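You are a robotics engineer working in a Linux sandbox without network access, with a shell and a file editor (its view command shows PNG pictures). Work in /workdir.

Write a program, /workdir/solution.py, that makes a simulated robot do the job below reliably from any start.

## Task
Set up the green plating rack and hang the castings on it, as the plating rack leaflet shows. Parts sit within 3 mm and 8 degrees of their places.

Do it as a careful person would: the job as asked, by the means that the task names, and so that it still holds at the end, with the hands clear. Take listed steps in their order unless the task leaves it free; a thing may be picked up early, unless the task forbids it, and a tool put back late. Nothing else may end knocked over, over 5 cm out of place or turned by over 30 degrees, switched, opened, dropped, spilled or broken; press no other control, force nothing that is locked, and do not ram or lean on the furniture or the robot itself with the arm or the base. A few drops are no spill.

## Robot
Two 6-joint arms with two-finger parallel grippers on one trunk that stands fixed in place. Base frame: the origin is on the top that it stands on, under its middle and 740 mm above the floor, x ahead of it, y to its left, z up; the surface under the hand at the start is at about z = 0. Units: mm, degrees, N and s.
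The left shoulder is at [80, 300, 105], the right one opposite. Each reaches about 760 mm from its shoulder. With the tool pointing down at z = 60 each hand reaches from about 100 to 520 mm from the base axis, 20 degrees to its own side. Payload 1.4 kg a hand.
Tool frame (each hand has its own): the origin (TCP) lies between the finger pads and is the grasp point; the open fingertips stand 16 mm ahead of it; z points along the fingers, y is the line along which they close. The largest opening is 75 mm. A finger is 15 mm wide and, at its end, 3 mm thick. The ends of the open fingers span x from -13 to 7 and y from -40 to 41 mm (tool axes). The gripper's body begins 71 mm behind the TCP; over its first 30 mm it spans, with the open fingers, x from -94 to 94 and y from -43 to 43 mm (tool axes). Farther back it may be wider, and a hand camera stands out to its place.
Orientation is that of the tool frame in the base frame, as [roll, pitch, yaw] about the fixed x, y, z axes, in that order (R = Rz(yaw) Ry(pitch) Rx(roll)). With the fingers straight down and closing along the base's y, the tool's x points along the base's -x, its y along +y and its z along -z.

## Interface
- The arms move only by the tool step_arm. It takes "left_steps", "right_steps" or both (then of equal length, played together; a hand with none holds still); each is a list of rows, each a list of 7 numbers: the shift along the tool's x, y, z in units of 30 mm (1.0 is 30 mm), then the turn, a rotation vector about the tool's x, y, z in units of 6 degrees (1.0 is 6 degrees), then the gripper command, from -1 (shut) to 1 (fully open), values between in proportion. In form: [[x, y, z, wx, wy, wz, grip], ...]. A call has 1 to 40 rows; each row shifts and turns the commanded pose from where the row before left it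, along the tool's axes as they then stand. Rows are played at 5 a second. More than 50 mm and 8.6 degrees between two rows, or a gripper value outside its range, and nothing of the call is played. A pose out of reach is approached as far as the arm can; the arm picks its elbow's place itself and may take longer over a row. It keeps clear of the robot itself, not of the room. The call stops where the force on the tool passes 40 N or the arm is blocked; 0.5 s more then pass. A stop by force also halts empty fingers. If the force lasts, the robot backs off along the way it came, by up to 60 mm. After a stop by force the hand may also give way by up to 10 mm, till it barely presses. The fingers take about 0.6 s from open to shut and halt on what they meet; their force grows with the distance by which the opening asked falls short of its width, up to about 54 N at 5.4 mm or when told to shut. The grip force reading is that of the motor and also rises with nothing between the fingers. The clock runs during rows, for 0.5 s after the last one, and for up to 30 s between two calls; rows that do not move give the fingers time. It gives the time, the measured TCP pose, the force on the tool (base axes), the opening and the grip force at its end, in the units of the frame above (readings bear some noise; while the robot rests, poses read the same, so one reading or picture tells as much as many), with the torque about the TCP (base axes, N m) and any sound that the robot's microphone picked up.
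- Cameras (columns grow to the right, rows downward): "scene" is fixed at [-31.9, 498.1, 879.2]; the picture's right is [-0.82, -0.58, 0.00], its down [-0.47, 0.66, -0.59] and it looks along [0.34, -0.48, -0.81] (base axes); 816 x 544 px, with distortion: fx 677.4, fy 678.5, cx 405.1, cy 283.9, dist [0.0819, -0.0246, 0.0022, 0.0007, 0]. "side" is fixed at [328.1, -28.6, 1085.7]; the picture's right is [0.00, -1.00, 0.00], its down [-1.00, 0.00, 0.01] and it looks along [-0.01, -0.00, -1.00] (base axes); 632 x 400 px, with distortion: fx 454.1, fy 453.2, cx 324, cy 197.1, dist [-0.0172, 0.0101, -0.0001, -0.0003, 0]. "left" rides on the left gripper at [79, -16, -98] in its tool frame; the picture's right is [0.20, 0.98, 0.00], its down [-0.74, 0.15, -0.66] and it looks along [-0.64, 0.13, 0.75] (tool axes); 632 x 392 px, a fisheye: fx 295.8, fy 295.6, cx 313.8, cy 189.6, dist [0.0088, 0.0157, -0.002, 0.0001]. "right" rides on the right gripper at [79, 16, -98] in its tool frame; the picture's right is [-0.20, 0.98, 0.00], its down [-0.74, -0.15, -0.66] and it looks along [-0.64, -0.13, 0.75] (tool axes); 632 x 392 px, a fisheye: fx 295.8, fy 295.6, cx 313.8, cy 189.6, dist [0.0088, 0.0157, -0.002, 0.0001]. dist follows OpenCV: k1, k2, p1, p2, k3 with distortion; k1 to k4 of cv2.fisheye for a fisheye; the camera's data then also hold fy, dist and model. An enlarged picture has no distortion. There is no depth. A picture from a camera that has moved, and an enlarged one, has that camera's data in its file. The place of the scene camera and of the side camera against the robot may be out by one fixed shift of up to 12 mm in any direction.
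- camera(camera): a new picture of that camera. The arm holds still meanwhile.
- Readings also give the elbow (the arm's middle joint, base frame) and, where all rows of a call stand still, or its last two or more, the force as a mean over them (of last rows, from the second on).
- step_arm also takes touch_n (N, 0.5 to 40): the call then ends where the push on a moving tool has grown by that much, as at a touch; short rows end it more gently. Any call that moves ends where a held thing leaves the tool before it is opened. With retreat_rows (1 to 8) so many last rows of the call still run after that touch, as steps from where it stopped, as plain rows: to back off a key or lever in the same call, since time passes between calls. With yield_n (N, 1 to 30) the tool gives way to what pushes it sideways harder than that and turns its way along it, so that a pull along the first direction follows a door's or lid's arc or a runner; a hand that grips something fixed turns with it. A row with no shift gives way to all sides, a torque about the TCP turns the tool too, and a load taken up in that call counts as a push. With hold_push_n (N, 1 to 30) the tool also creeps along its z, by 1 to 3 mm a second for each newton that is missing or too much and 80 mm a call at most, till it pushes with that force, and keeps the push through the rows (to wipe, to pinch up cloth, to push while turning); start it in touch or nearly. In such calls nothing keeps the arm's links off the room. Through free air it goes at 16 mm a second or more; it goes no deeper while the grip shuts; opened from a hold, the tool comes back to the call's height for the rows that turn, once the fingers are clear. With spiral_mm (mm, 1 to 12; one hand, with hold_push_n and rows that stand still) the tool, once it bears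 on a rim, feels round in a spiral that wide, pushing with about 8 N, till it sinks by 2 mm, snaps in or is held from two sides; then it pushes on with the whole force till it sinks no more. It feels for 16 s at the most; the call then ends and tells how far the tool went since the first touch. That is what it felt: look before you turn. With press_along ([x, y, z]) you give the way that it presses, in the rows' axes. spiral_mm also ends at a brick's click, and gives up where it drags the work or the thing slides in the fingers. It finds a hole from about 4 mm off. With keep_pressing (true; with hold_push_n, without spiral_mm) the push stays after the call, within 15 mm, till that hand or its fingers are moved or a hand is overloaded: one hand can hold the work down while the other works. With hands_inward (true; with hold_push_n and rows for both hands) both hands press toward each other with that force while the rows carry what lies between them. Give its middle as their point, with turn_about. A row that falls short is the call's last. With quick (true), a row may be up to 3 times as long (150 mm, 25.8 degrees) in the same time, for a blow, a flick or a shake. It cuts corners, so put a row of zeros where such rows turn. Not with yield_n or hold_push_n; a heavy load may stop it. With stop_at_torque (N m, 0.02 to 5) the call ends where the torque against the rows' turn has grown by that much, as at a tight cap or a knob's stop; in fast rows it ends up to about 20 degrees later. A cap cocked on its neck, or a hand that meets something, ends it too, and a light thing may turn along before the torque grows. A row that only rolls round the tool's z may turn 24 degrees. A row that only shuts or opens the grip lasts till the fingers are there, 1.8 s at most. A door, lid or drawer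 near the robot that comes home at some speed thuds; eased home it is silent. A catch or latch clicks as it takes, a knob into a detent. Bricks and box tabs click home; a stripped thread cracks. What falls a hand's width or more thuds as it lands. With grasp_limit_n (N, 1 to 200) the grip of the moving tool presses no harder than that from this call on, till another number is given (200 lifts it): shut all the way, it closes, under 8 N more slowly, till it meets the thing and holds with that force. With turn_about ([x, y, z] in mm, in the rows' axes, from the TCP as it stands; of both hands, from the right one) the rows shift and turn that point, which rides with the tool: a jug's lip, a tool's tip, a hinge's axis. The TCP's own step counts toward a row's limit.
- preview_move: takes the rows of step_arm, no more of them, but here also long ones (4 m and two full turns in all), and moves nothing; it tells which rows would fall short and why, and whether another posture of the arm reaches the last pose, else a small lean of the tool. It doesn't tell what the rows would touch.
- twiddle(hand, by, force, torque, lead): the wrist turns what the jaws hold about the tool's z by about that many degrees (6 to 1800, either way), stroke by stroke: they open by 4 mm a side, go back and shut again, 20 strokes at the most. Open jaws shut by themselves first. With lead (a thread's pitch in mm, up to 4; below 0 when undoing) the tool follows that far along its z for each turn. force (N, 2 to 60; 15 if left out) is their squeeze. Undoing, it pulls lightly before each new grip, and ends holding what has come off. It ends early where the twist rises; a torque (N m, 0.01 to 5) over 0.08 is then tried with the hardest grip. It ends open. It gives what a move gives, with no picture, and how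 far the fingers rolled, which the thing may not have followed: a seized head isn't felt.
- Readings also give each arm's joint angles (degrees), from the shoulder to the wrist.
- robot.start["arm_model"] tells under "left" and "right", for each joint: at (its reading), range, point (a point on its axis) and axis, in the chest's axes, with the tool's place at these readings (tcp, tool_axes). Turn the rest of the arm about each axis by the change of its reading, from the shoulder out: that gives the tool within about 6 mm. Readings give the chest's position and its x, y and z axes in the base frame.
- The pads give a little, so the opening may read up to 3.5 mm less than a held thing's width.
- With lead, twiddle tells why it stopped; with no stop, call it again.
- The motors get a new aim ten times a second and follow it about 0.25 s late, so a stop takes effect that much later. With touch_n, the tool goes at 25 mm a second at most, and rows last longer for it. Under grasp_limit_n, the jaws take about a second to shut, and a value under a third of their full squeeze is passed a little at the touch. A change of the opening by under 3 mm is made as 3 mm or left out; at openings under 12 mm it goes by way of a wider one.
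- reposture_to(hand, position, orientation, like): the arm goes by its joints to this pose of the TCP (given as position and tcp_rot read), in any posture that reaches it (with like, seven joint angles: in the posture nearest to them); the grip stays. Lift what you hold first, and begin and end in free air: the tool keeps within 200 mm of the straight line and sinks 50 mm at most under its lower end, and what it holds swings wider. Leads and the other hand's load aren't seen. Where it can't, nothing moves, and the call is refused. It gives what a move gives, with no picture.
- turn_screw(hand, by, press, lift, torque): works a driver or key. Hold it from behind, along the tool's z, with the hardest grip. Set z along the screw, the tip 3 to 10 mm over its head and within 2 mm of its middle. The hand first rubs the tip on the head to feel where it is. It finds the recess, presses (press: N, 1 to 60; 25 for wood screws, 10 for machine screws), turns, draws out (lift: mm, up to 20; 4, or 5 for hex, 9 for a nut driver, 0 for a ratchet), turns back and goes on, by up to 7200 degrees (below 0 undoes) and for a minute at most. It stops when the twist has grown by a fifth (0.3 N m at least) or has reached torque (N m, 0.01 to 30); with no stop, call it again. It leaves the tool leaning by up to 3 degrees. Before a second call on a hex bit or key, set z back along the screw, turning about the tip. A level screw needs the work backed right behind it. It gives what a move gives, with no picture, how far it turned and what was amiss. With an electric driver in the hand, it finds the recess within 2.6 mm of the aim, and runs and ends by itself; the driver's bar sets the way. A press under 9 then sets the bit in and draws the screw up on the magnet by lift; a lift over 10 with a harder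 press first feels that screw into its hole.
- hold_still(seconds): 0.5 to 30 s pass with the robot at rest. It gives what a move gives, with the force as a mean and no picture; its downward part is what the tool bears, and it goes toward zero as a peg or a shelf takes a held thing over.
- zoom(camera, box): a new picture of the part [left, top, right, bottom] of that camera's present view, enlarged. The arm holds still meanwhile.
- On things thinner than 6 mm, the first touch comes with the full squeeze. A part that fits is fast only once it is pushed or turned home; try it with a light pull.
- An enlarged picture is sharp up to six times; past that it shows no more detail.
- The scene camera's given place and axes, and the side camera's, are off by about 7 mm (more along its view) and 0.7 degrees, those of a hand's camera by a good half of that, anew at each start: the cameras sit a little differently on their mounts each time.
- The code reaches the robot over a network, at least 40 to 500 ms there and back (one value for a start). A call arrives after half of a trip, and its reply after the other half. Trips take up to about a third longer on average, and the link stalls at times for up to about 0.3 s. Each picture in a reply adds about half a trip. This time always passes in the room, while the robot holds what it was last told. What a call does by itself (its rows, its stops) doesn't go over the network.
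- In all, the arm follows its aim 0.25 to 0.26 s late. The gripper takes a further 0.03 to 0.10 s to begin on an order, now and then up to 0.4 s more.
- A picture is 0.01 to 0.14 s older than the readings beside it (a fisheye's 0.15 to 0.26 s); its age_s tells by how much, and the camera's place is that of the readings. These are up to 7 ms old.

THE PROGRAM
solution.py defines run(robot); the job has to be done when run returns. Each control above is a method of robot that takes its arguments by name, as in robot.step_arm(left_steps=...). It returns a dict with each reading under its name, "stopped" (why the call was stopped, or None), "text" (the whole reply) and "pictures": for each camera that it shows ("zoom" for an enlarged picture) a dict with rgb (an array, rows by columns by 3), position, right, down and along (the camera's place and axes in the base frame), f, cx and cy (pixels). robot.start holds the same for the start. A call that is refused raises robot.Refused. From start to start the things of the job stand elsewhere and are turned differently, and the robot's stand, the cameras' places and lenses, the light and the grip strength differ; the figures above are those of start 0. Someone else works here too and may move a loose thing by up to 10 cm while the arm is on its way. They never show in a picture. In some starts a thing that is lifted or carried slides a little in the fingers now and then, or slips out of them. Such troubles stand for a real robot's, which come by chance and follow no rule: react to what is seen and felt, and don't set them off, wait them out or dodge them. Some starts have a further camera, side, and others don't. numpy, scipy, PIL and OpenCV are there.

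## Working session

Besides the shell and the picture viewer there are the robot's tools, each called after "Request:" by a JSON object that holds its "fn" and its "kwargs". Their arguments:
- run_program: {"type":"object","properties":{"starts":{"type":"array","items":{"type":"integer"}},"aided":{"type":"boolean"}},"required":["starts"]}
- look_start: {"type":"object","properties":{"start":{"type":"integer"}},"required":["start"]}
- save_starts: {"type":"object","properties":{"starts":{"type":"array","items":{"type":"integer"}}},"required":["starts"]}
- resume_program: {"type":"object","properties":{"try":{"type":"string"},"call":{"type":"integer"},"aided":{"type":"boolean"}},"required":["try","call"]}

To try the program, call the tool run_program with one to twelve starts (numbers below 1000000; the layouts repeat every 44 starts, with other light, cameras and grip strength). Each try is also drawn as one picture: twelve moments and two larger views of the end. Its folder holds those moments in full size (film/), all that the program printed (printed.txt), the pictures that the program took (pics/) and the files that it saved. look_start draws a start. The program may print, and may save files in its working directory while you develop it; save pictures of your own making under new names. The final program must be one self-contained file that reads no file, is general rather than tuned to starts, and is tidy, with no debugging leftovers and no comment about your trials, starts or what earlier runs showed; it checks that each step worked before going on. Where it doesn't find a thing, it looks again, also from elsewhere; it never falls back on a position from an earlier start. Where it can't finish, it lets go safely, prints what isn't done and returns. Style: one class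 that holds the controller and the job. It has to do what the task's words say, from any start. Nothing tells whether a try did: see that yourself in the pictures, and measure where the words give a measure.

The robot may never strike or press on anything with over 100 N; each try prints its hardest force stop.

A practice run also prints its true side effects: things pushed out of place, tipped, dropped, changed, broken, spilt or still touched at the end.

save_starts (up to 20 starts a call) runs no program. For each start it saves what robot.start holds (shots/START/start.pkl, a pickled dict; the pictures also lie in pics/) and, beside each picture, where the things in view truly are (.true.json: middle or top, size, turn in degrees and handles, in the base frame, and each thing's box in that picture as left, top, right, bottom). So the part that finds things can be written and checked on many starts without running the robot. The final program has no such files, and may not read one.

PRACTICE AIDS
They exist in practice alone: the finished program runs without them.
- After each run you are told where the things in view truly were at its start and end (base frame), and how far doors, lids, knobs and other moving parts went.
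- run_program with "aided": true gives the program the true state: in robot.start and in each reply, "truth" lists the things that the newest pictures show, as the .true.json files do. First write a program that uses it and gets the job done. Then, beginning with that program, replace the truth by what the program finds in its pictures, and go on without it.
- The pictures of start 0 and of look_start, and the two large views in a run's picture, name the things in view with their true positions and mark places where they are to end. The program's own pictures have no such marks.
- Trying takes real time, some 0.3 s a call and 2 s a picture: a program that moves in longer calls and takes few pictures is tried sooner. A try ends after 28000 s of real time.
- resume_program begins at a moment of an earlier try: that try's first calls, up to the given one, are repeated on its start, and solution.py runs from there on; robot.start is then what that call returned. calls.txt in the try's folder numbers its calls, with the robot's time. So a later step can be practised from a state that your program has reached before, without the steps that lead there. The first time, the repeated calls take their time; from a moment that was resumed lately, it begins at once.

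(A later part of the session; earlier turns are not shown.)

```bash
cd /workdir && sed -n 1,260p src/p4.py
```

```text
    # ------------------------------------------------------------ looking

    def camera_pose(self, name):
        if name in self.fixed:
            return self.fixed[name]
        arm = self.arms[name == 'right']
        return self.tool_pose(arm) @ arm.mount

    def raw_pixels(self, name, points):
        """Where points lie in a camera's own, distorted picture, and which of them are inside it."""
        lens, local = self.lenses[name], apply(inv(self.camera_pose(name)), points)
        local[:, 2] = np.maximum(local[:, 2], norm(local[:, :2], axis=1) / (1.1 if name in self.fixed else 5))
        matrix = np.array([[lens['f'], 0, lens['cx']], [0, lens.get('fy', lens['f']), lens['cy']], [0, 0, 1.]])
        dist = np.array(lens.get('dist', np.zeros(5)), float)
        model = cv2.fisheye if len(dist) == 4 else cv2
        at = model.projectPoints(local[:, None], np.zeros(3), np.zeros(3), matrix, dist)[0][:, 0]
        return at, ((at > 0) & (at < lens['rgb'].shape[1::-1])).all(1)

    def take_view(self, name, middle, size, focal_limit=np.inf, before=None):
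        """An enlarged picture of that part of the camera's own."""
        whole = np.array(self.lenses[name]['rgb'].shape[1::-1])
        largest = whole if name in self.fixed else whole[[1, 1]]
        size = largest * np.clip((size / largest).max(), whole[0] / 6 / largest[0], 1)
        corner = np.clip(middle - size / 2, 0, whole - size)
        picture = self.robot.zoom(camera=name, box=[int(v) for v in (*corner, *(corner + size))])['pictures']['zoom']
        scale = min(1., focal_limit / picture['f'])
        view = Bag(name=name, rgb=cv2.resize(picture['rgb'], None, fx=scale, fy=scale, interpolation=cv2.INTER_AREA),
                   f=picture['f'] * scale, centre=(np.array([picture['cx'], picture['cy']]) + .5) * scale - .5,
                   pose=self.camera_pose(name), cache={})
        view.hidden = self.robot_mask(view, before=before)
        return view

    def robot_mask(self, view, postures=None, before=None):
        """What the robot covers in a view, as it stands or with these arms, joint readings and tool poses."""
        postures = postures or [(arm, arm.q, self.tool_pose(arm)) for arm in self.arms]
        balls = np.vstack([MAST] + [self.body_balls(arm, q, tool, 0, 0)
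                                    for arm, q, tool in postures if arm.name != view.name])
        balls = balls[(balls[:, 3] > 15) & (apply(inv(view.pose), balls[:, :3])[:, 2] > balls[:, 3])]
        hulls = balls[:, None, :3] + balls[:, None, 3:] * 1.15 * unit([*CORNERS, *np.eye(3), *-np.eye(3)])
        mask = paint(view, hulls, before=before)
        for arm, _, tool in postures:
            mask |= grown(paint(view, hand_shape(arm.opening).hulls, tool),
                          1.5 + view.f / norm((tool - view.pose)[:3, 3]))
        return mask

    def look_at(self, name, points, margin, detail=5):
        """A view of these points and so many mm around them, with at most `detail` pixels a mm."""
        at, inside = self.raw_pixels(name, points)
        if not inside.any():
            inside[:] = True
        camera = self.camera_pose(name)[:3, 3]
        rays = np.asarray(points)[inside] - camera
        distance, farthest = np.percentile(norm(rays, axis=1), [50, 100])
        low, high = at[inside].min(0), at[inside].max(0)
        return self.take_view(name, (low + high) / 2, high - low + 2 * margin * self.lenses[name]['f'] / distance,
                              detail * distance, camera + unit(rays.mean(0)) * farthest)

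    def wide_views(self, name):
        width, height = self.lenses[name]['rgb'].shape[1::-1]
        middles = [width / 2] if name in self.fixed else [.37 * width, .63 * width]
        return [self.take_view(name, np.array([x, height / 2]), np.array([width, height])) for x in middles]

    def masked(self, view, *shown, margin=2):
        """What the robot and the known things, other than tray, block and those `shown`, cover in a view."""
        mask = np.zeros_like(view.hidden)
        for thing in self.things:
            if SHAPES[thing.kind].colour != 'pale' and all(thing is not x for x in shown):
                paint(view, SHAPES[thing.kind].hulls, thing.pose, mask)
        return grown(mask, margin) | view.hidden

    def masked_for(self, view, part):
        """What hides a part in a view, or would be taken for it."""
        mask, colour = np.zeros_like(view.hidden), SHAPES[part.kind].colour
        for thing in self.things:
            if thing is not part:
                shape = SHAPES[thing.kind]
                alike = colour == shape.colour or {colour, shape.colour} == {'copper', 'gold'}
                paint(view, shape.hulls, thing.pose, mask, None if alike else part.pose[:3, 3])
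        return grown(mask, 2) | view.hidden

    def carry_along(self):
        """Brings up to date the poses of the rack, of what is on it and of what the hands hold."""
        self.rack.pose = frame(*self.errors[-3:-1], rz=self.errors[-1])
        for thing in self.things:
            if thing.seat:
                thing.pose = self.rack.pose @ thing.on_rack
        for arm in self.arms:
            if arm.held:
                arm.held.pose = self.tool_pose(arm) @ arm.hold

    # ------------------------------------------------------------ the rack as a gauge

    def doubt_rack(self, shift, turn):
        self.errors_cov[-3:, -3:] += np.diag(np.square([shift, shift, turn]))

    def move_rack_to(self, pose):
        self.errors[-3:] = *pose[:2, 3], heading(pose)
        self.doubt_rack(8, 2)
        self.carry_along()

    def find_rack(self):
        """Looks for the frame anywhere on the table."""
        for y in (0, 150, -200):
            self.uncover(frame(350, y))
            for name in sorted(self.fixed, reverse=True):
                guesses = rack_guesses(self.wide_views(name)[0], .55)
                for guess in guesses:
                    view = self.look_at(name, apply(guess, SHAPES['frame'].balls[:, :3]), 40)
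                    found = best_fit(view, SHAPES['frame'], guesses, [9, 9, 9, .7, .7, 4], view.hidden)
                    if found.score > .6 and found.score * found.count > 190:
                        self.move_rack_to(found.pose)
                        return
        raise Setback('the rack is not to be seen')

    def check_rack(self):
        """Looks for the frame anew if the last overviews don't show it where it was."""
        fits = [fit(view, SHAPES['frame'], self.rack.pose, spread([2.5, 2.5, .5, .1, .1, .5]),
                    self.masked(view, self.rack), (4, 3))
                for view in self.overviews]
        found = max(fits, key=lambda found: found.count)
        if found.count > 150 and (found.score < .6 or norm((found.pose - self.rack.pose)[:3, 3]) > 6):
            self.find_rack()

    def gauge_shape(self):
        """The frame together with the bars that sit in it."""
        frame_shape, bar = SHAPES['frame'], SHAPES['bar']
        shifts = [thing.seat.pose[:3, 3] for thing in self.seated('bar')]
        edges = bar.edges[abs(bar.edges[:, 1]) < 96][::2]
        return union([Bag(edges=frame_shape.edges, hulls=frame_shape.hulls, boxes=[])]
                     + [Bag(edges=edges + np.r_[shift, np.zeros(10)], hulls=bar.hulls + shift, boxes=[])
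                        for shift in shifts], 'green')

    def error_rows(self, pose_for):
        """How a pose that depends on the errors moves with each of them."""
        back = inv(pose_for(self.errors))
        return np.array([twist(back @ pose_for(self.errors + nudge)) / .05
                         for nudge in .05 * np.eye(len(self.errors))]).T

    def correct_arm(self, arm, seen, surveyed):
        """Corrects an arm's errors by how far from its surveyed place the hand sees a point."""
        rider = inv(self.tool_pose(arm)) @ frame(*seen)
        rows = self.error_rows(lambda errors: self.tool_pose(arm, errors=errors) @ rider)[:3]
        weight, miss = inv(rows @ self.errors_cov @ rows.T + np.diag(np.square([2.5, 2.5, 1.2]))), surveyed - seen
        gain = self.errors_cov @ rows.T @ weight
        self.errors += gain @ miss / max(1, np.sqrt(miss @ weight @ miss / 15))
        self.errors_cov -= gain @ rows @ self.errors_cov
        self.carry_along()

    def sight_rack(self, arm, near=None):
        """Measures the rack with a hand's camera, which corrects both the rack's pose and the arm's errors."""
        arm.trim = np.eye(4)
        self.carry_along()
        points, lens = apply(self.rack.pose, SHAPES['frame'].balls[:, :3]), self.lenses[arm.name]
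        if near is None:
            at, inside = self.raw_pixels(arm.name, points)
            column = np.clip(at[inside, 0].mean() - lens['cx'], -70, 70) if inside.any() else 0
            view = self.take_view(arm.name, np.array([lens['cx'] + column, lens['cy']]), np.full(2, np.inf))
        else:
            points = np.vstack([points[norm(points - near, axis=1) < 135], near + 25 * CORNERS])
            view = self.look_at(arm.name, points, 8)
        shape = self.gauge_shape()

        def seen(errors):
            return inv(self.tool_pose(arm, errors=errors) @ arm.mount) @ frame(*errors[-3:-1], rz=errors[-1])

        before = self.errors.copy(), self.errors_cov.copy()
        for doubt, noise in (((.2, .05), .4), ((1, .3), 1.2), ((6, 2), 1.2), (None, 1.2)):
            if doubt:
                self.doubt_rack(*doubt)
            else:
                self.move_rack_to(best_fit(view, shape, rack_guesses(view), [6, 6, 2, .5, .5, 4], view.hidden).pose)
            rows = self.error_rows(seen)
            cov = rows @ self.errors_cov @ rows.T + spread([noise] * 3 + [noise / 3] * 3, inv(seen(self.errors)))
            found = fit(view, shape, self.rack.pose, cov, self.masked(view, self.rack, *self.seated('bar')),
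                        (20, 15, 11, 8, 6, 4, 3, 3))
            change = twist(inv(self.rack.pose) @ found.pose)
            if found.score > .55 and found.count > 40 and change @ inv(cov) @ change < 30:
                gain = self.errors_cov @ rows.T @ inv(cov)
                self.errors += gain @ change
                self.errors_cov -= gain @ (cov - found.cov) @ gain.T
                self.carry_along()
                view.pose = self.rack.pose @ inv(found.pose) @ view.pose
                arm.trim = inv(self.tool_pose(arm)) @ view.pose @ inv(arm.mount)
                self.carry_along()
                return view
        self.errors, self.errors_cov = before
        self.carry_along()
        raise Setback(f'the {arm.name} hand does not see the rack where it was')

    def sight_fingers(self, arm):
        """Measures how a hand's camera sits on it."""
        shape, tool = hand_shape(arm.opening), self.tool_pose(arm)
        view = self.look_at(arm.name, apply(tool, shape.edges[:, :3]), 13)
        carry, nothing = carrier(arm.mount), np.zeros_like(view.hidden)
        cov = carry @ arm.mount_cov @ carry.T
        loose = cov + spread([.2, .2, .6, .05, .05, .05], arm.mount)
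        starts = [slide(view, shape, tool @ frame(*depth * arm.mount[:3, 2]), loose, nothing)
                  for depth in np.linspace(-4.5, 4.5, 15) * np.sqrt(arm.mount_cov[2, 2])]
        found = fit(view, shape, tool, loose, nothing, (16, 12, 9, 7, 5, 4, 3),
                    max(starts, key=lambda start: start[0])[1])
        if found.score > .6:
            gain = cov @ inv(loose)
            arm.mount = inv(frame(*gain @ twist(inv(tool) @ found.pose))) @ arm.mount
            arm.mount_cov = inv(carry) @ (cov - gain @ (loose - found.cov) @ gain.T) @ inv(carry).T

    def viewpoints(self, arm):
        """Postures, well clear of everything and unlike each other, from which a hand sees the whole rack."""
        others = self.robot_balls([self.other(arm)])
        rng, middle, good = np.random.default_rng(0), apply(self.rack.pose, [0, 0, 110]), []
        for q in rng.uniform([-75, -22, 70, 25, -45, -80], [75, 25, 125, 82, 45, 80], (2500, 6)):
            tool = self.tool_pose(arm, q)
            seen = apply(inv(tool @ arm.mount), middle)
            if 230 < norm(seen) < 430 and (abs(seen[:2] / seen[2] - [0, -.15]) < [.45, .25]).all() and seen[2] > 0:
                balls = self.body_balls(arm, q, tool, 75)
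                midway = (middle[1] + 300 * arm.side) / 2
                sideways = abs(balls[:, 1] - midway).max() - abs(middle[1] - midway)
                if balls[:, 2].min() > 105 and sideways < 90 and balls[:, 0].max() < middle[0] + 30 \
                        and self.gap(balls, others - [0, 0, 0, 20], enough=45) >= 45:
                    good.append(q)
        chosen = sorted(good, key=lambda q: norm(q - arm.q))[:1]
        while good and len(chosen) < 7:
            chosen.append(max(good, key=lambda q: min(norm(q - taken) for taken in chosen)))
        return chosen

    def calibrate_arm(self, arm):
        sightings = 0
        for q in self.viewpoints(arm):
            try:
                self.travel(arm, q, 75)
                if arm.mount_cov[2, 2] > .5 ** 2:
                    self.sight_fingers(arm)
                self.sight_rack(arm)
                sightings += 1
            except Setback as setback:
                print(setback)
            if sightings == 5:
                break
        self.park(arm)

    def gauged_view(self, name):
        """A fixed camera's view of the rack, with the camera's pose measured against it; None if that fails."""
        view = self.look_at(name, apply(self.rack.pose, SHAPES['frame'].balls[:, :3]), 30)
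        cov = spread([8, 8, 10, .6, .6, .6], inv(self.rack.pose) @ view.pose)
        found = fit(view, self.gauge_shape(), self.rack.pose, cov, self.masked(view, self.rack, *self.seated('bar')))
        view.pose = self.rack.pose @ inv(found.pose) @ view.pose
        view.marks = np.float32(project(view, apply(self.rack.pose, CORNERS[1::2] * PLATE)))
        return view if found.score > .5 and found.count > 200 else None

    # ------------------------------------------------------------ finding the loose parts

    def loose(self, kind):
        return [thing for thing in self.things if thing.kind == kind and not thing.seat]

    def seated(self, kind):
        return [thing for thing in self.things if thing.kind == kind and thing.seat]

    def missing(self, kind):
        return sum(seat.kind == kind for seat in self.seats) - sum(thing.kind == kind for thing in self.things)

    def is_wanted(self, kind, pose):
```

```bash
cd /workdir && sed -n 261,504p src/p4.py
```

```text
        """Whether a part seen there would be a new one, at a place that the hands have not found empty twice."""
        return (self.missing(kind) > 0 and all(norm((thing.pose - pose)[:3, 3]) > 15 for thing in self.loose(kind))
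                and sum(norm(place - pose[:3, 3]) < 10 for place in self.empty_places) < 2)

    def note(self, kind, pose):
        self.things.append(Bag(kind=kind, pose=pose, seat=None, on_rack=None, lead=1.))

    def note_seated(self, thing):
        self.things += [thing] * (not thing.seat.thing)
        thing.seat.thing = thing

    def forget(self, thing):
        self.things = [other for other in self.things if other is not thing]
        self.in_doubt = True
        if thing.seat:
            thing.seat.thing = None

    def top_under(self, point):
        """The height of the tray, the block, the rack's plate or the table at a point."""
        tops = [(thing.pose, SHAPES[thing.kind].half * [1, 1, 2]) for thing in self.loose('tray') + self.loose('block')]
        return next((size[2] for pose, size in tops + [(self.rack.pose, PLATE)]
                     if (abs(apply(inv(pose), point)) < size)[:2].all()), 0.)

    def identify(self, view, kind, blob):
        """The pose in which a part of this kind explains a patch best."""
        shape, hidden, top = SHAPES[kind], self.masked(view), self.top_under(blob.middle)
        pixel = project(view, blob.middle)
        for block in self.loose('block'):
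            (point, camera), half = apply(inv(block.pose), [blob.middle, view.pose[:3, 3]]), SHAPES['block'].half
            if (point - np.clip(point, -half, half))[:2] @ (camera - point)[:2] < 0:  # it lies behind the block
                hidden |= grown(paint(view, SHAPES['block'].hulls, block.pose), 2)

        def on_patch(pose):
            middle = apply(pose, shape.edges[:, :3].mean(0))
            return frame(*(ground(view, pixel, middle[2]) - middle)) @ pose

        if kind == 'hook':
            poses = [frame(z=top, rz=yaw) @ rest for rest in resting(kind) for yaw in range(0, 360, 15)]
        elif kind in RADIUS:
            upright, flat = resting(kind)
            poses = [frame(z=min(top, 5), rz=yaw) @ upright for yaw in range(0, 180, 15)] + [frame(z=top) @ flat]
        else:  # a bar's body looks much the same however it lies, so its prongs have to tell
            spare, fits = max(0, 231 - blob.length) / 2, []
            for (number, rest), turn in itertools.product(enumerate(resting(kind)), (90, -90)):
                centred = on_patch(frame(z=top, rz=blob.heading + turn) @ rest)
                poses = [centred @ frame(y=shift) for shift in {0, -spare, spare}]
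                found = best_fit(view, shape, poses, [4, 4, 1, 1.5, 1.5, 3], hidden)
                prongs = support(view, SHAPES['prongs'], found.pose, hidden) / 2
                tips = prong_tips_show(view, found.pose, hidden)
                fits.append((found.score * (1 + tips) + prongs - number / 9, found))
            return max(fits, key=lambda pair: pair[0])[1]
        found = best_fit(view, shape, list(map(on_patch, poses)), [4, 4, 1, 1.5, 1.5, 9], hidden)
        if found.score > .8 or not any(tried.kind == kind for tried in self.tries):
            return found
        poses = propped(poses[-1] if kind in RADIUS else found.pose)
        if kind == 'hook':  # it can also lie on its back
            poses += [frame(z=top + 7, rz=yaw) @ frame(ry=-99) @ frame(rz=roll)
                      for yaw in range(0, 360, 15) for roll in (0, -30, 30, -58, 58)]
        tilted = best_fit(view, shape, list(map(on_patch, poses)), [4, 4, 2, 8, 8, 9], hidden)
        return tilted if tilted.score > max(.72, found.score + .12) else found

    def tray_places(self, wide):
        """Sets of poses to try for the tray: where it was last seen, then those that a wide view suggests."""
        yield from ([tray.pose] for tray in self.loose('tray'))
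        allowed = (MAP_CELLS[..., :2] @ self.walls[:, :2].T + self.walls[:, 2] < -30).all(-1)
        allowed &= (norm(MAP_CELLS, axis=-1) < 750) & (MAP_CELLS[..., 0] > 100)
        for guess in tray_guesses(wide, self.masked(wide), allowed):
            yield [guess @ frame(rz=turn) for turn in (0, 90, -7, 83, 7, 97)]

    def find_tray(self, wide):
        """Finds the tray and the hoops that stand in its slots."""
        for guesses in self.tray_places(wide):
            view = self.look_at(wide.name, apply(guesses[0], SHAPES['tray'].hulls[0]), 30)
            found = best_fit(view, SHAPES['tray'], guesses, [4, 4, .7, .2, .2, 3], self.masked(view))
            if found.count < 90 and len(guesses) == 1:
                return
            if found.count >= 90 and found.score > .75:
                break
        else:
            return
        pose = max(found.pose, found.pose @ frame(rz=180), key=lambda way:
                   sum(support(view, SHAPES[kind], way @ slot, view.hidden) for kind, slot in TRAY_SLOTS)
                   + sum(2 * way[:, 0] @ tray.pose[:, 0] for tray in self.loose('tray')))
        if not self.loose('tray'):
            self.note('tray', pose)
        tray = self.loose('tray')[0]
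        if wide.name in self.fixed or norm((pose - tray.pose)[:3, 3]) > 15:
            tray.pose = pose
        for kind, slot in TRAY_SLOTS:
            if self.is_wanted(kind, pose @ slot):
                hidden = self.masked(view)
                found = fit(view, SHAPES[kind], pose @ slot, spread([1, 1.5, .7, .1, .1, .1]), hidden)
                if found.score > .45 and found.count > 40 and stands_out(view, SHAPES[kind], found.pose, hidden):
                    self.note(kind, found.pose)

    def find_block(self, wide):
        """Finds the pale block that stands among the loose parts."""
        pale, hidden = tint(wide, 'pale'), self.masked(wide)
        for tray in self.loose('tray'):
            hidden |= grown(paint(wide, SHAPES['tray'].hulls, tray.pose), 3)
        light = ndimage.binary_opening((pale > np.median(pale[wide.bare]) + .1) & (hidden == 0), np.ones((7, 7)))
        for blob in blobs(wide, light, 20):
            if 90 < blob.length < 165 and 28 < blob.width < 75 and self.clutter_at(blob.middle) < 40:
                guesses = [frame(*blob.middle[:2], rz=blob.heading + turn) for turn in (0, -8, 8)]
                view = self.look_at(wide.name, apply(guesses[0], SHAPES['block'].hulls[0]), 30)
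                found = best_fit(view, SHAPES['block'], guesses, [6, 6, .5, .2, .2, 4], self.masked(view))
                if found.score * found.count > .75 * outline_length(view, SHAPES['block'], found.pose):
                    self.things = [thing for thing in self.things if thing.kind != 'block']
                    self.note('block', found.pose)
                    return

    def silver_blobs(self, wide):
        """Where silver hoops were set down, and small patches that are lighter and no warmer than what is around."""
        size = 2 * int(8 * wide.f / norm((wide.pose - self.rack.pose)[:3, 3])) + 1
        light = ndimage.white_tophat(tint(wide, 'silver'), size) > .13
        cool = tint(wide, 'copper') < cv2.blur(tint(wide, 'copper'), (4 * size, 4 * size)) + .005
        patches = ndimage.binary_closing(light & cool & (self.masked(wide) == 0), np.ones((size * 2 // 3,) * 2))
        return ([Bag(middle=pose[:3, 3], heading=0., length=36., width=36.) for kind, pose in self.set_aside
                 if kind == 'large hoop' and sample(wide.hidden, project(wide, pose[None, None, :3, 3]), 1) == 0]
                + [blob for blob in blobs(wide, patches, 10) if 22 < blob.length < 70 and norm(blob.middle) < 600])

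    def warm_blobs(self, wide):
        found = [blob for blob in blobs(wide, (tint(wide, 'copper') > .22) & (self.masked(wide) == 0), 10)
                 if 14 < blob.length < 110]
        for blob in found:
            red, green, blue = blob.rgb
            blob.hue = (green - blue) / (red - blue)
            blob.gold = blob.hue > .56
        return [blob for blob in found if blob.hue > .18]

    def find_parts(self, wide):
        """Adds the parts that a wide view shows and that are not known yet."""
        if self.missing('medium hoop') or self.missing('large hoop'):
            self.find_tray(wide)
        if wide.name in self.fixed:
            self.find_block(wide)
        self.map_clutter()
        green = (tint(wide, 'green') > .14) & (self.masked(wide, margin=3) == 0)
        leads = [(blob, ['bar']) for blob in blobs(wide, green, 9) if 110 < blob.length < 300 and blob.width < 60]
        leads += [(blob, ['medium hoop'] if blob.gold else ['ring', 'hook']) for blob in self.warm_blobs(wide)]
        if self.searched_all or any(tried.kind == 'large hoop' for tried in self.tries):
            leads += [(blob, ['large hoop']) for blob in self.silver_blobs(wide)]
        for blob, kinds in sorted(leads, key=lambda lead: self.clutter_at(lead[0].middle)):
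            if not any(self.missing(kind) for kind in kinds) or self.clutter_at(blob.middle) > 22:
                continue
            ends = apply(frame(*blob.middle, rz=blob.heading), CORNERS * [blob.length / 2, blob.width / 2, 0])
            view = self.look_at(wide.name, ends, 35)
            kind, found = max(((kind, self.identify(view, kind, blob)) for kind in kinds), key=lambda x: x[1].score)
            share = found.count / outline_length(view, SHAPES[kind], found.pose)
            if share > .35 and found.score > max(.62, 1.1 - .6 * share) and self.is_wanted(kind, found.pose) \
                    and stands_out(view, SHAPES[kind], found.pose, self.masked(view)):
                self.note(kind, found.pose)

    def clutter_at(self, point):
        """How deep a point lies within things that are not the job's."""
        cell = np.round((point[:2] - MAP_LOW) / MAP_CELL).astype(int)
        return self.clutter_depth[tuple(cell)] if ((cell >= 0) & (cell < self.clutter_depth.shape)).all() else np.inf

    def seen_cells(self, masks):
        return np.any([sample(np.uint8(mask), project(view, MAP_CELLS)) > 0
                       for view, mask in zip(self.overviews, masks)], 0)

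    def map_walls(self):
        """Takes a wall to stand wherever the bare table is seen to end at a wide, plain surface."""
        bare = ndimage.binary_opening(self.seen_cells(view.bare for view in self.overviews), np.ones((5, 5)))
        self.plain |= ndimage.binary_opening(self.seen_cells(view.plain for view in self.overviews), np.ones((12, 12)))
        sides = ConvexHull(np.vstack([HOME_GROUND, MAP_CELLS[bare][:, :2]])).equations
        beyond = MAP_CELLS[..., :2] @ sides[:, :2].T + sides[:, 2]
        farthest = beyond.max(-1, keepdims=True)
        strips = (abs(farthest - 120) < 110) & (beyond > farthest - 15)
        self.walls = sides[strips[self.plain].sum(0) > .07 * strips.sum((0, 1))]

    def map_clutter(self):
        """Maps where no fixed camera sees the bare table: leaflets, walls and whatever else stands about."""
        self.map_walls()
        for view in self.overviews:
            paint(view, [CORNERS * (PLATE + [6, 4, 1])], self.rack.pose, view.known)
            for thing in self.things:
                view.known |= grown(paint(view, SHAPES[thing.kind].hulls, thing.pose), 4)
        bare = self.seen_cells(view.bare for view in self.overviews)
        self.open_table = ndimage.binary_erosion(ndimage.binary_closing(bare, np.ones((8, 8))), iterations=2)
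        taken = self.seen_cells(view.taken & (view.known == 0) for view in self.overviews)
        clutter = cv2.morphologyEx((taken & ~bare).astype(np.uint8), cv2.MORPH_OPEN, np.ones((2, 2), np.uint8))
        clutter = ndimage.binary_fill_holes(cv2.morphologyEx(clutter, cv2.MORPH_CLOSE, np.ones((5, 5), np.uint8)))
        clutter = ndimage.binary_opening(clutter, np.ones((4, 4)))
        if clutter.any():
            inside = ndimage.distance_transform_edt(clutter) * MAP_CELL
            outside, nearest = ndimage.distance_transform_edt(~clutter, return_indices=True)
            labels = ndimage.label(clutter)[0]
            self.clutter_depth = inside - outside * MAP_CELL
            self.clutter_tall = np.isin(labels, labels[inside > 36])[tuple(nearest)] & (MAP_CELLS[..., 0] > 130)

    def overview(self, name):
        """A fixed camera's whole view, which is kept for the map."""
        wide = self.wide_views(name)[0]
        wide.bare, wide.taken, wide.plain = table_and_clutter(wide)
        wide.known = wide.hidden.copy()
        self.overviews = self.overviews[-5:] + [wide]
        return wide

    def survey(self):
        """Looks afresh, from one stance of the arms after another, until every loose part is known."""
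        self.things = [thing for thing in self.things if thing.seat or thing.kind not in PARTS]
        self.overviews, self.in_doubt = [], False
        hands = [arm.name for arm in self.arms]
        stances = [(None, self.fixed), ((-45, 45), [*self.fixed, *hands]), ((0, 0), [*hands, *self.fixed]),
                   ((-75, 75), hands), ((40, -40), [*hands, *self.fixed]), ((75, 0), self.fixed)]
        for number, (swings, names) in enumerate(stances):
            if swings:
                for arm, swing in zip(self.arms, swings):
                    self.attempt(self.park, arm, swing)
            else:
                self.uncover(self.rack.pose)
            wides = {name: [self.overview(name)] for name in names if name in self.fixed}
            if not swings:
                self.check_rack()
            for name in names:
                for wide in wides.get(name) or self.wide_views(name):
                    self.find_parts(wide)
                    if not any(self.missing(kind) for kind in PARTS) and (self.loose('block') or number > 1):
                        self.map_clutter()
                        return
        self.empty_places, self.searched_all = [], True

    def raise_arm(self, arm):
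        self.get_in_step(arm)
        self.sight_fingers(arm)
        self.drive(arm, [arm.q + [0, -22, 0, 0, 0, 0], PARKED - [0, 0, 15, 0, 0, 0], PARKED])

    def get_ready(self):
        """Finds the rack, and calibrates the arms and the cameras on it."""
        for name in self.fixed:
            self.overview(name)
        self.map_walls()
        self.find_rack()
        self.things = [self.rack]
        for arm in self.arms:
            self.calibrate_arm(arm)
        self.map_clutter()
        self.uncover(self.rack.pose)
        for name in self.fixed:
            if view := self.gauged_view(name):
                self.fixed[name] = view.pose
```

```bash
cd /workdir && sed -n 1,375p src/p5.py
```

```text
    # ------------------------------------------------------------ planning

    def way_in(self, kind, tool, on_rack):
        """The tool's poses, from far to near, by which it comes to `tool`."""
        if on_rack:
            high, camera = THREADING.get(kind), apply(tool, [88, 0, -108])
            far = np.clip(norm(abs(camera) - [80, 300, 105]) - 95, 21, 42)  # close to a shoulder it comes from above
            shifts = [(-8, 0, 33), (0, 0, 26)]
            if high:
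                shifts = [(-far, 0, high + 68 - 1.5 * far), (-21, 0, high), (-2, 0, high)]
            shifts = np.array(shifts) @ self.rack.pose[:3, :3].T
        else:
            shifts = np.outer([45, 25, 9], unit(UP - tool[:3, 1] * tool[2, 1]))
        return [frame(*shift) @ tool for shift in shifts] + [tool]

    def best_reach(self, arm, kind, pose, grasp, on_rack, ignored=None):
        """The best tool pose for a grasp on a part at `pose`, with its cost; None if there is no room or reach."""
        others = self.robot_balls([])
        offsets = self.errors[arm.part][:6]
        tools = pose @ LIKENESSES[kind] @ grasp.pose
        q = angles_for(arm.side, tools) - offsets
        costs = 5 * abs(np.arcsin(np.clip(tools[:, 2, 1], -1, 1))) + norm(q[:, 4:] / [70, 120], axis=1)
        costs += max(0, -arm.side * pose[1, 3] - 100) / 60
        costs[(leeway(q) < .5) | (tools[:, 2, 2] > .1)] = np.inf
        best, least = None, -1.5 - self.daring * (not on_rack)
        for tool, cost in sorted(zip(tools, costs), key=lambda pair: pair[1]):
            if cost >= (best.cost if best else np.inf):
                break
            poses = self.way_in(kind, tool, on_rack)[::-1] + [tool @ frame(z=-BACK_OFF)] * on_rack
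            path = angles_for(arm.side, np.array(poses))
            path += self.solve(arm, tool) - path[0]
            spare, room, doubtful = leeway(path).min(), 2.5, False
            if spare < 1:
                continue
            stops = path[[0, 2, -1] if on_rack else [0, -1]]
            cramped = arm.body_room - min(self.body_gap(arm, angles) for angles in stops)
            cost += max(0, 9 - spare) / 3 + max(0, 65 - path[0, 2]) / 8
            cost += max(0, cramped + 20) / 8 + max(0, cramped - 12) / 2
            if cramped > 25 or best and cost >= best.cost:
                continue
            for at, angles in zip(poses, path):
                balls = self.body_balls(arm, angles, at, grasp.width + SPARE_OPENING[on_rack])
                room = self.gap(balls, others, [ignored], room)
                doubtful |= self.clutter_gap(balls, True) < 0
                if room < least and (on_rack or room < least - 5.5
                                     or self.gap(balls * [1, 1, 1, .8], others, [ignored], 0.) < least):
                    break
            else:
                if on_rack and kind in RADIUS:  # it may sit deeper in the fingers than planned
                    deeper = frame(*self.rack.pose[:3, :3] @ [3, 0, 5]) @ tool
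                    cost += 2 - 2 * gap_to(SHAPES['frame'], self.rack.pose,
                                           self.body_balls(arm, path[0], deeper, grasp.width + 4), 1.)
                cost += (2.5 - room) / 2 + 4 * doubtful
                cost += TIGHT * (room < 0 or spare < 3 or cramped > 0) + TIGHT * (room < -1.5)
                if not best or cost < best.cost:
                    best = Bag(tool=tool, cost=cost)
        return best

    def best_turn(self, seat, yaw):
        """The best arm and grasp for turning a hook that stands in its socket by `yaw` off its heading."""
        options = []
        for arm, grasp in itertools.product(self.arms, TURNING_GRASPS):
            reaches = list(itertools.takewhile(bool, (
                self.best_reach(arm, 'hook', self.rack.pose @ seat.pose @ frame(rz=angle), grasp, True, seat.thing)
                for angle in (yaw, yaw / 2, 0))))
            if len(reaches) == 3:
                options.append(Bag(arm=arm, grasp=grasp, cost=grasp.cost + max(reach.cost for reach in reaches)))
        return cheapest(options)

    def best_seating(self, arm, seat, grasp):
        """How a part held so goes into its seat.  A hook may go in askew if it can be turned afterwards."""
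        for yaw in sorted(range(-120, 121, 10), key=abs) if seat.kind == 'hook' else [0]:
            reach = self.best_reach(arm, seat.kind, self.rack.pose @ seat.aim @ frame(rz=yaw), grasp, True, arm.held)
            if reach and (yaw == 0 or self.best_turn(seat, yaw)):
                reach.cost += abs(yaw) / 30 + 2 * (yaw != 0)
                return reach
        return None

    def best_release(self, arm, thing, pose, grasp):
        """How a part held so is set down at a pose on the table."""
        reach = self.best_reach(arm, thing.kind, released_at(thing.kind, pose, grasp), grasp, False, thing)
        return reach and Bag(**vars(reach), pose=pose)

    def free_places(self, thing):
        """Poses on the bare table at which a part could be set down, or a casting fall over, nearest first."""
        points, others = SHAPES[thing.kind].balls[:, :3], np.vstack([MAST, FEET])
        points = np.vstack([points, RADIUS.get(thing.kind, 0) * CORNERS * [1.5, .5, 0]])
        rests = resting(thing.kind)
        rests = rests[:1] if thing.kind in RADIUS and abs(thing.pose[2, 0]) < .7 else rests[:2]
        spots = np.mgrid[170:490:45., -400:410:40.].reshape(2, -1).T
        for spot in sorted(spots, key=lambda spot: norm(spot - thing.pose[:2, 3])):
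            for rest, yaw in itertools.product(rests, range(0, 360, 30)):
                pose = frame(*spot, rz=yaw) @ rest
                around = np.c_[apply(pose, points)[:, :2], np.full((len(points), 2), 20)]
                if self.open_table[map_cells(around)].all() and self.gap(around, others, [thing], 0.) >= 0:
                    yield pose

    def tries_with(self, arm, grasp, pose):
        """The cost of having tried before to take a part that lies here, above all by the same spot and grasp."""
        here = [tried for tried in self.tries if norm(tried.at - pose[:3, 3]) < 15]
        alike = [tried for tried in here if norm(apply(tried.grasp.pose - grasp.pose, 13 * UP)) < 6]
        return 2 * len(here) + 1.5 * len(alike) ** 2 + sum(4 for x in alike if x.arm is arm and x.grasp is grasp)

    def plan(self, seat):
        """Which part to take for a seat, with which arm and grasp, and where to set it down first if need be."""
        kind = seat.kind
        finals = [(arm, grasp, reach.cost) for arm, grasp in itertools.product(self.arms, GRASPS[kind])
                  if (reach := self.best_seating(arm, seat, grasp))]

        def picks(thing, pose, choices):
            return [Bag(arm=arm, grasp=grasp, thing=thing, via=None,
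                        cost=cost + grasp.cost + reach.cost + pose[0, 3] / 100 + self.tries_with(arm, grasp, pose))
                    for arm, grasp, cost in choices if (reach := self.best_reach(arm, kind, pose, grasp, False, thing))]

        options = [pick for thing in self.loose(kind) for pick in picks(thing, thing.pose, finals)]
        if not finals or any(pick.cost < TIGHT for pick in options):
            return cheapest(options)
        for thing in self.loose(kind):
            shifts = itertools.product(self.arms, SHIFTING_GRASPS[kind], [0])
            firsts = sorted(picks(thing, thing.pose, shifts), key=lambda pick: pick.cost)[:16]
            found = 0
            for pose in self.free_places(thing) if firsts else ():
                releases = ((pick, self.best_release(pick.arm, thing, pose, righted(pick.grasp))) for pick in firsts)
                first, down = next(filter(all, releases), (None, None))
                if first:
                    second = cheapest(picks(thing, pose, finals))
                    onward = second.cost if second else 4 * TIGHT - min(150, norm((pose - thing.pose)[:3, 3])) / 20
                    options.append(Bag(**{**vars(first), 'via': pose, 'cost': (first.cost + down.cost) / 2 + onward}))
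                    found += (onward < TIGHT) + bool(second) / 2
                if found > 15:
                    break
            if any(pick.cost < .7 * TIGHT for pick in options):
                break
        return cheapest(options)

    # ------------------------------------------------------------ taking and placing

    def sight_part(self, arm, thing, near, first):
        """Measures a part anew, around the point `near`, with a hand's camera; tells whether it is still there."""
        shape, is_bar, doubt = CLOSE_UPS[thing.kind], thing.kind == 'bar', 4. if first else 1.5
        points = apply(thing.pose, shape.balls[:, :3])
        view = self.look_at(arm.name, points[norm(points - near, axis=1) < 75], (5 + 4 * doubt) * (1 + is_bar), 3)
        hidden = self.masked_for(view, thing)
        turns = {'bar': [.4, .4, doubt / 2], 'hook': [1, 1, 2 * doubt]}.get(thing.kind, [.2] * 3)
        around = [frame(*shift) @ thing.pose for shift in itertools.product((-2.5 * doubt, 0, 2.5 * doubt), repeat=3)]
        searches = [([thing.pose], [doubt, doubt, doubt / 2, *turns]), (around, [1.25 * doubt] * 3 + [1, 1, 2 * doubt])]
        if first and not is_bar:
            searches.append(([thing.pose, *propped(thing.pose)], [6, 6, 4, 9, 9, 9]))
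        if first and thing.kind in ('ring', 'medium hoop'):  # one that has rolled away may lean on something
            searches.append(([frame(*pose[:3, 3], rz=yaw) @ frame(ry=lean) for pose in around[1::6]
                              for yaw in range(0, 180, 20) for lean in (-15, 15)], [6, 6, 4, 8, 8, 8]))
        margin = .3 if shape.colour in ('copper', 'gold') else .12
        found = likeliest((best_fit(view, shape, *search, hidden) for search in searches), shape.colour, margin)
        score, tumbled = found.score if found else 0., None
        if first and is_bar and score <= .62:
            tumbled = tumbled_bar(view, thing.pose, hidden)
        elif first and thing.kind in RADIUS:
            tumbled = toppled_casting(view, thing.kind, thing.pose, hidden, score)
        found = tumbled or found
        if not found or abs((found.pose - thing.pose)[:3, 3]).max() > doubt * (2 + 4 * found.score):
            return False
        if first and is_bar:
            found.pose = by_prong_tips(view, found.pose, hidden)
            if not bar_ends_show(view, found.pose, hidden) or prong_tips_show(view, found.pose, hidden) < -.7:
                return False
        if first and shape.colour == 'silver' and found.count < .27 * outline_length(view, shape, found.pose):
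            return False
        in_hand = inv(self.tool_pose(arm)) @ found.pose
        if first and not tumbled and norm(twist(inv(thing.pose) @ found.pose)[3:]) < 18:
            self.correct_arm(arm, apply(found.pose @ inv(thing.pose), near), near)
        thing.pose = self.tool_pose(arm) @ in_hand
        return True

    @staticmethod
    def holds_well(arm):
        return -3.5 < arm.opening - arm.width < 2

    def sight_held(self, arm, view=None, margin=.12):
        """Measures how the part lies between the fingers, unless the rack hides it; it may have tipped there."""
        kind, tool = arm.held.kind, self.tool_pose(arm)
        if not self.holds_well(arm):
            raise Setback(f'the {arm.name} hand has lost the {kind}')
        points = apply(arm.hold, SHAPES[kind].balls[:, :3])
        at_rack, view = bool(view), view or self.look_at(arm.name, apply(tool, points[points[:, 0] > -45]), 10, 3)
        self.carry_along()
        hidden = self.masked_for(view, arm.held)
        if len(outline(view, CLOSE_UPS[kind], arm.held.pose, hidden)[0]) < 25 and at_rack:
            return Bag(pose=arm.held.pose, cov=spread([1.5] * 6))

        def tipped(tip, turns):
            guess = frame(z=12, ry=tip) @ frame(z=-12) @ arm.hold
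            cov = spread([2.5, .5, 2.5, *turns], inv(guess) @ frame(z=12))
            return fit(view, CLOSE_UPS[kind], tool @ guess, cov, hidden)

        askew = 3 if kind in RADIUS or arm.width > 15 else .5
        ways = [(0, [.15] * 3)] * (kind in RADIUS)
        ways += [(tip, [askew, 5, askew]) for tip in sorted(range(-75, 76, 15), key=abs)]
        found = likeliest(itertools.starmap(tipped, ways), SHAPES[kind].colour, margin)
        if not found:
            raise Setback(f'the {kind} has shifted in the {arm.name} hand')
        arm.hold = inv(tool) @ found.pose
        self.carry_along()
        return found

    def watch(self, arm, thing, tool):
        """Stands the idle arm where its camera will see from the side a part that `arm` brings to the rack."""
        idle, goal, shape = self.other(arm), self.solve(arm, tool), SHAPES[thing.kind]
        if arm.held:
            thing.pose = tool @ arm.hold
        middle = thing.pose[:3, 3]
        busy_ray = unit(middle - (tool @ arm.mount)[:3, 3])
        others = self.room_for(arm, tool)

        def promise(q):
            camera = self.tool_pose(idle, q) @ idle.mount
            seen = apply(inv(camera), middle)
            framed = seen[2] > 0 and (abs(seen[:2] / seen[2] - [0, -.2]) < [.6, .25]).all()
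            return framed * norm(np.cross(busy_ray, unit(middle - camera[:3, 3])))

        def merit(q):
            posed = self.tool_pose(idle, q)
            balls = self.body_balls(idle, q, posed, idle.opening)
            if balls[:, 2].min() < 95 or self.gap(balls, others, [thing], 20., True) < 20:
                return -1.
            view = Bag(name=idle.name, rgb=np.zeros((200, 200)), f=500., centre=np.zeros(2), pose=posed @ idle.mount)
            view.centre = 100 - project(view, middle)
            view.hidden = self.robot_mask(view, [(idle, q, posed), (arm, goal, tool)])
            shown, whole = (len(outline(view, shape, thing.pose, hidden)[0])
                            for hidden in (self.masked_for(view, thing), 0 * view.hidden))
            return promise(q) * shown / max(1, whole)

        best, best_merit = idle.q, merit(idle.q) if promise(idle.q) else 0.
        if best_merit < .18:
            aside = PARKED + [self.idle_swing(idle, self.rack.pose) + 12 * idle.side, 0, 0, 0, 0, 0]
            low, high = aside - [35, 3, 25, 35, 35, 100], aside + [35, 45, 25, 3, 35, 100]
            postures = (q for q in np.random.default_rng(0).uniform(low, high, (3000, 6)) if promise(q) > .5)
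            merits = ((q, value) for q in postures if (value := merit(q)) >= 0)
            best = max([(best, best_merit + .05), *itertools.islice(merits, 20)], key=lambda pair: pair[1])[0]
        self.carry_along()
        if best is not idle.q:
            self.travel(idle, best)

    def sight_at_rack(self, arm, thing, free=False):
        """Measures a part against the rack: across its line of sight with this hand, and along it with the other."""
        shape = CLOSE_UPS[thing.kind]
        self.carry_along()
        try:
            side_view = self.sight_rack(self.other(arm), thing.pose[:3, 3])
            side_pose = inv(self.rack.pose) @ side_view.pose
        except Setback:
            side_view = None
        view = self.sight_rack(arm)
        expected = thing.pose
        if arm.held:
            found = self.sight_held(arm, view, .12 * (thing.kind not in RADIUS))
        else:
            ways = [[1.5] * 3 + [.15] * 3] * (thing.kind in RADIUS)
            ways += [[far] * 3 + SEAT_PLAY[thing.kind] for far in (1.5, 5)]
            found = likeliest((fit(view, shape, thing.pose, spread(way), self.masked_for(view, thing)) for way in ways),
                              shape.colour)
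        if not found:
            return False
        if thing.kind in RADIUS and not free:  # it may have tipped on its prong, so its size tells little
            ray = unit((found.pose - view.pose)[:3, 3])
            found.pose = frame(*ray * (ray @ (expected - found.pose)[:3, 3])) @ found.pose
        if side_view:
            side_view.pose = self.rack.pose @ side_pose
            side_view.hidden = self.robot_mask(side_view)
            found = self.refit(side_view, shape, thing, found, view)
        thing.on_rack = inv(self.rack.pose) @ found.pose
        if arm.held:
            arm.hold = inv(self.tool_pose(arm)) @ found.pose
        self.carry_along()
        return True

    def refit(self, view, shape, thing, found, first_view):
        """Improves a fit, chiefly along the line of sight of the view that it came from."""
        camera = apply(inv(found.pose), first_view.pose[:3, 3])
        spot = np.array([0, 60 * np.sign(camera[1]) * (thing.kind == 'bar'), 0])
        ray = unit(spot - camera)
        turns = [.15] * 3 if thing.kind in RADIUS else [.4 * play for play in SEAT_PLAY[thing.kind]]
        cov = found.cov + spread([.35] * 3 + turns, frame(*spot))
        cov[:3, :3] += 3 ** 2 * np.outer(ray, ray)
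        better = fit(view, shape, found.pose, cov, self.masked_for(view, thing), (7, 5, 4, 3, 3))
        return better if better.score > GOOD_SCORE[shape.colour] else found

    def pick(self, arm, thing, grasp):
        """Closes a hand on a part, looking at it twice on the way, unless it lies too differently for this grasp."""
        on_rack = thing.seat is not None
        reach = self.best_reach(arm, thing.kind, thing.pose, grasp, on_rack, thing)
        if not reach:
            raise Setback(f'no room to take the {thing.kind}')
        self.make_way(arm, reach.tool)
        self.get_in_step(arm, afresh=True)
        grip = inv(thing.pose) @ reach.tool

        def way():
            if on_rack and thing.kind == 'bar':
                return [thing.pose @ grip @ frame(z=-back) for back in (36, 15, 0)]
            return self.way_in(thing.kind, thing.pose @ grip, on_rack)

        self.travel(arm, self.solve(arm, way()[0]), grasp.width + SPARE_OPENING[on_rack])
        arm.way_out = [self.tool_pose(arm)]
        for first, part in ((True, slice(1, -1)), (False, slice(-1, None))):
            if on_rack:
                self.sight_rack(arm)
            elif not self.sight_part(arm, thing, reach.tool[:3, 3], first):
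                self.empty_places.append(thing.pose[:3, 3])
                self.forget(thing)
                raise Setback(f'the {thing.kind} is not where it was')
            elif norm(twist(inv(reach.tool) @ thing.pose @ grip)[3:]) > 18:
                self.back_out(arm)
                return
            self.glide(arm, way()[part], 7.)
        target = thing.pose @ grip
        if (self.tool_pose(arm) - target)[2, 3] > 5 and not on_rack:  # a finger may stand on an edge beside the part
            self.set_grip(arm, grasp.width + 4)
            self.glide(arm, [target], 5., free=False)
        if norm((self.tool_pose(arm) - target)[:3, 3]) > 6:
            self.in_doubt = True
            raise Setback(f'something is in the way to the {thing.kind}')
        self.settle(arm, target, target @ frame(z=12), [1.2, 1.8, 1.2, 2.5, 3, 2.5])
        hold = inv(self.tool_pose(arm)) @ thing.pose
        arm.held, arm.width = thing, grasp.width
        arm.hold = arm.first_hold = grasp.righting @ frame(*(hold - inv(grip))[:3] @ grip[:, 3] * [1, 0, 1]) @ inv(grip)
        self.set_grip(arm, 0)
        if not self.holds_well(arm):
            raise Setback(f'the fingers missed the {thing.kind}')

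    def lift(self, arm):
        """Brings the part that a hand has just closed on clear of the table, or out of its seat."""
        tool, seat = self.tool_pose(arm), arm.held.seat
        if seat:
            arm.held.seat = seat.thing = None
            arm.way_out = self.way_in(seat.kind, tool, True)[-2::-1]
            self.back_out(arm)
        else:
            heights = [height for height in (20, 45) if leeway(self.solve(arm, frame(z=height) @ tool)) > 0]
            self.glide(arm, [frame(z=max(heights, default=10)) @ tool], 10., free=False)
            arm.way_out = []
        if arm.held.kind not in RADIUS or not self.holds_well(arm):
            self.sight_held(arm)

    def let_go(self, arm):
        self.carry_along()
        thing, arm.held = arm.held, None
        thing.on_rack = inv(self.rack.pose) @ thing.pose
        self.set_grip(arm, arm.width + SPARE_OPENING[bool(thing.seat)])
        arm.way_out = [self.tool_pose(arm) @ frame(z=-BACK_OFF)]
        if thing.seat and thing.kind in RADIUS:  # it rolls to the middle of its prong, and the fingers follow it there
            aside = np.clip((inv(self.rack.pose) @ thing.pose - thing.seat.pose)[1, 3], -4, 4)
            follow = frame(*self.rack.pose[:3, :3] @ [-1.5, .6 - aside, 0]) @ self.tool_pose(arm)
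            arm.way_out = [follow @ frame(z=-back) for back in (1.5, BACK_OFF)]
        self.back_out(arm)

    def back_out(self, arm):
        """Leaves the way it came.  A held part is first raised on the spot, so that it catches on nothing."""
        poses, arm.way_out = [pose for pose in arm.way_out if leeway(self.solve(arm, pose)) > 0], []
        if poses and arm.held:
            tool = self.tool_pose(arm)
            raised = frame(z=max(0, (poses.pop(0) - tool)[2, 3])) @ tool
            self.glide(arm, [raised], 5., free=False)
            self.settle(arm, raised, frame(*raised[:3, 3]), [4, 3, 2.5, 5, 5, 5], False)
        if poses:
            self.glide(arm, poses, 10., free=False)

    def touch_down(self, arm, target):
        """Lowers the tool through `target` until it stays behind its command; gives how high above it that is."""
        for height in (2, -3, -8, -13):
            self.glide(arm, [frame(z=height) @ target], 3., free=False)
            reached = self.tool_pose(arm)[2, 3] - target[2, 3]
            if reached > height + 3:
                break
        return reached
```

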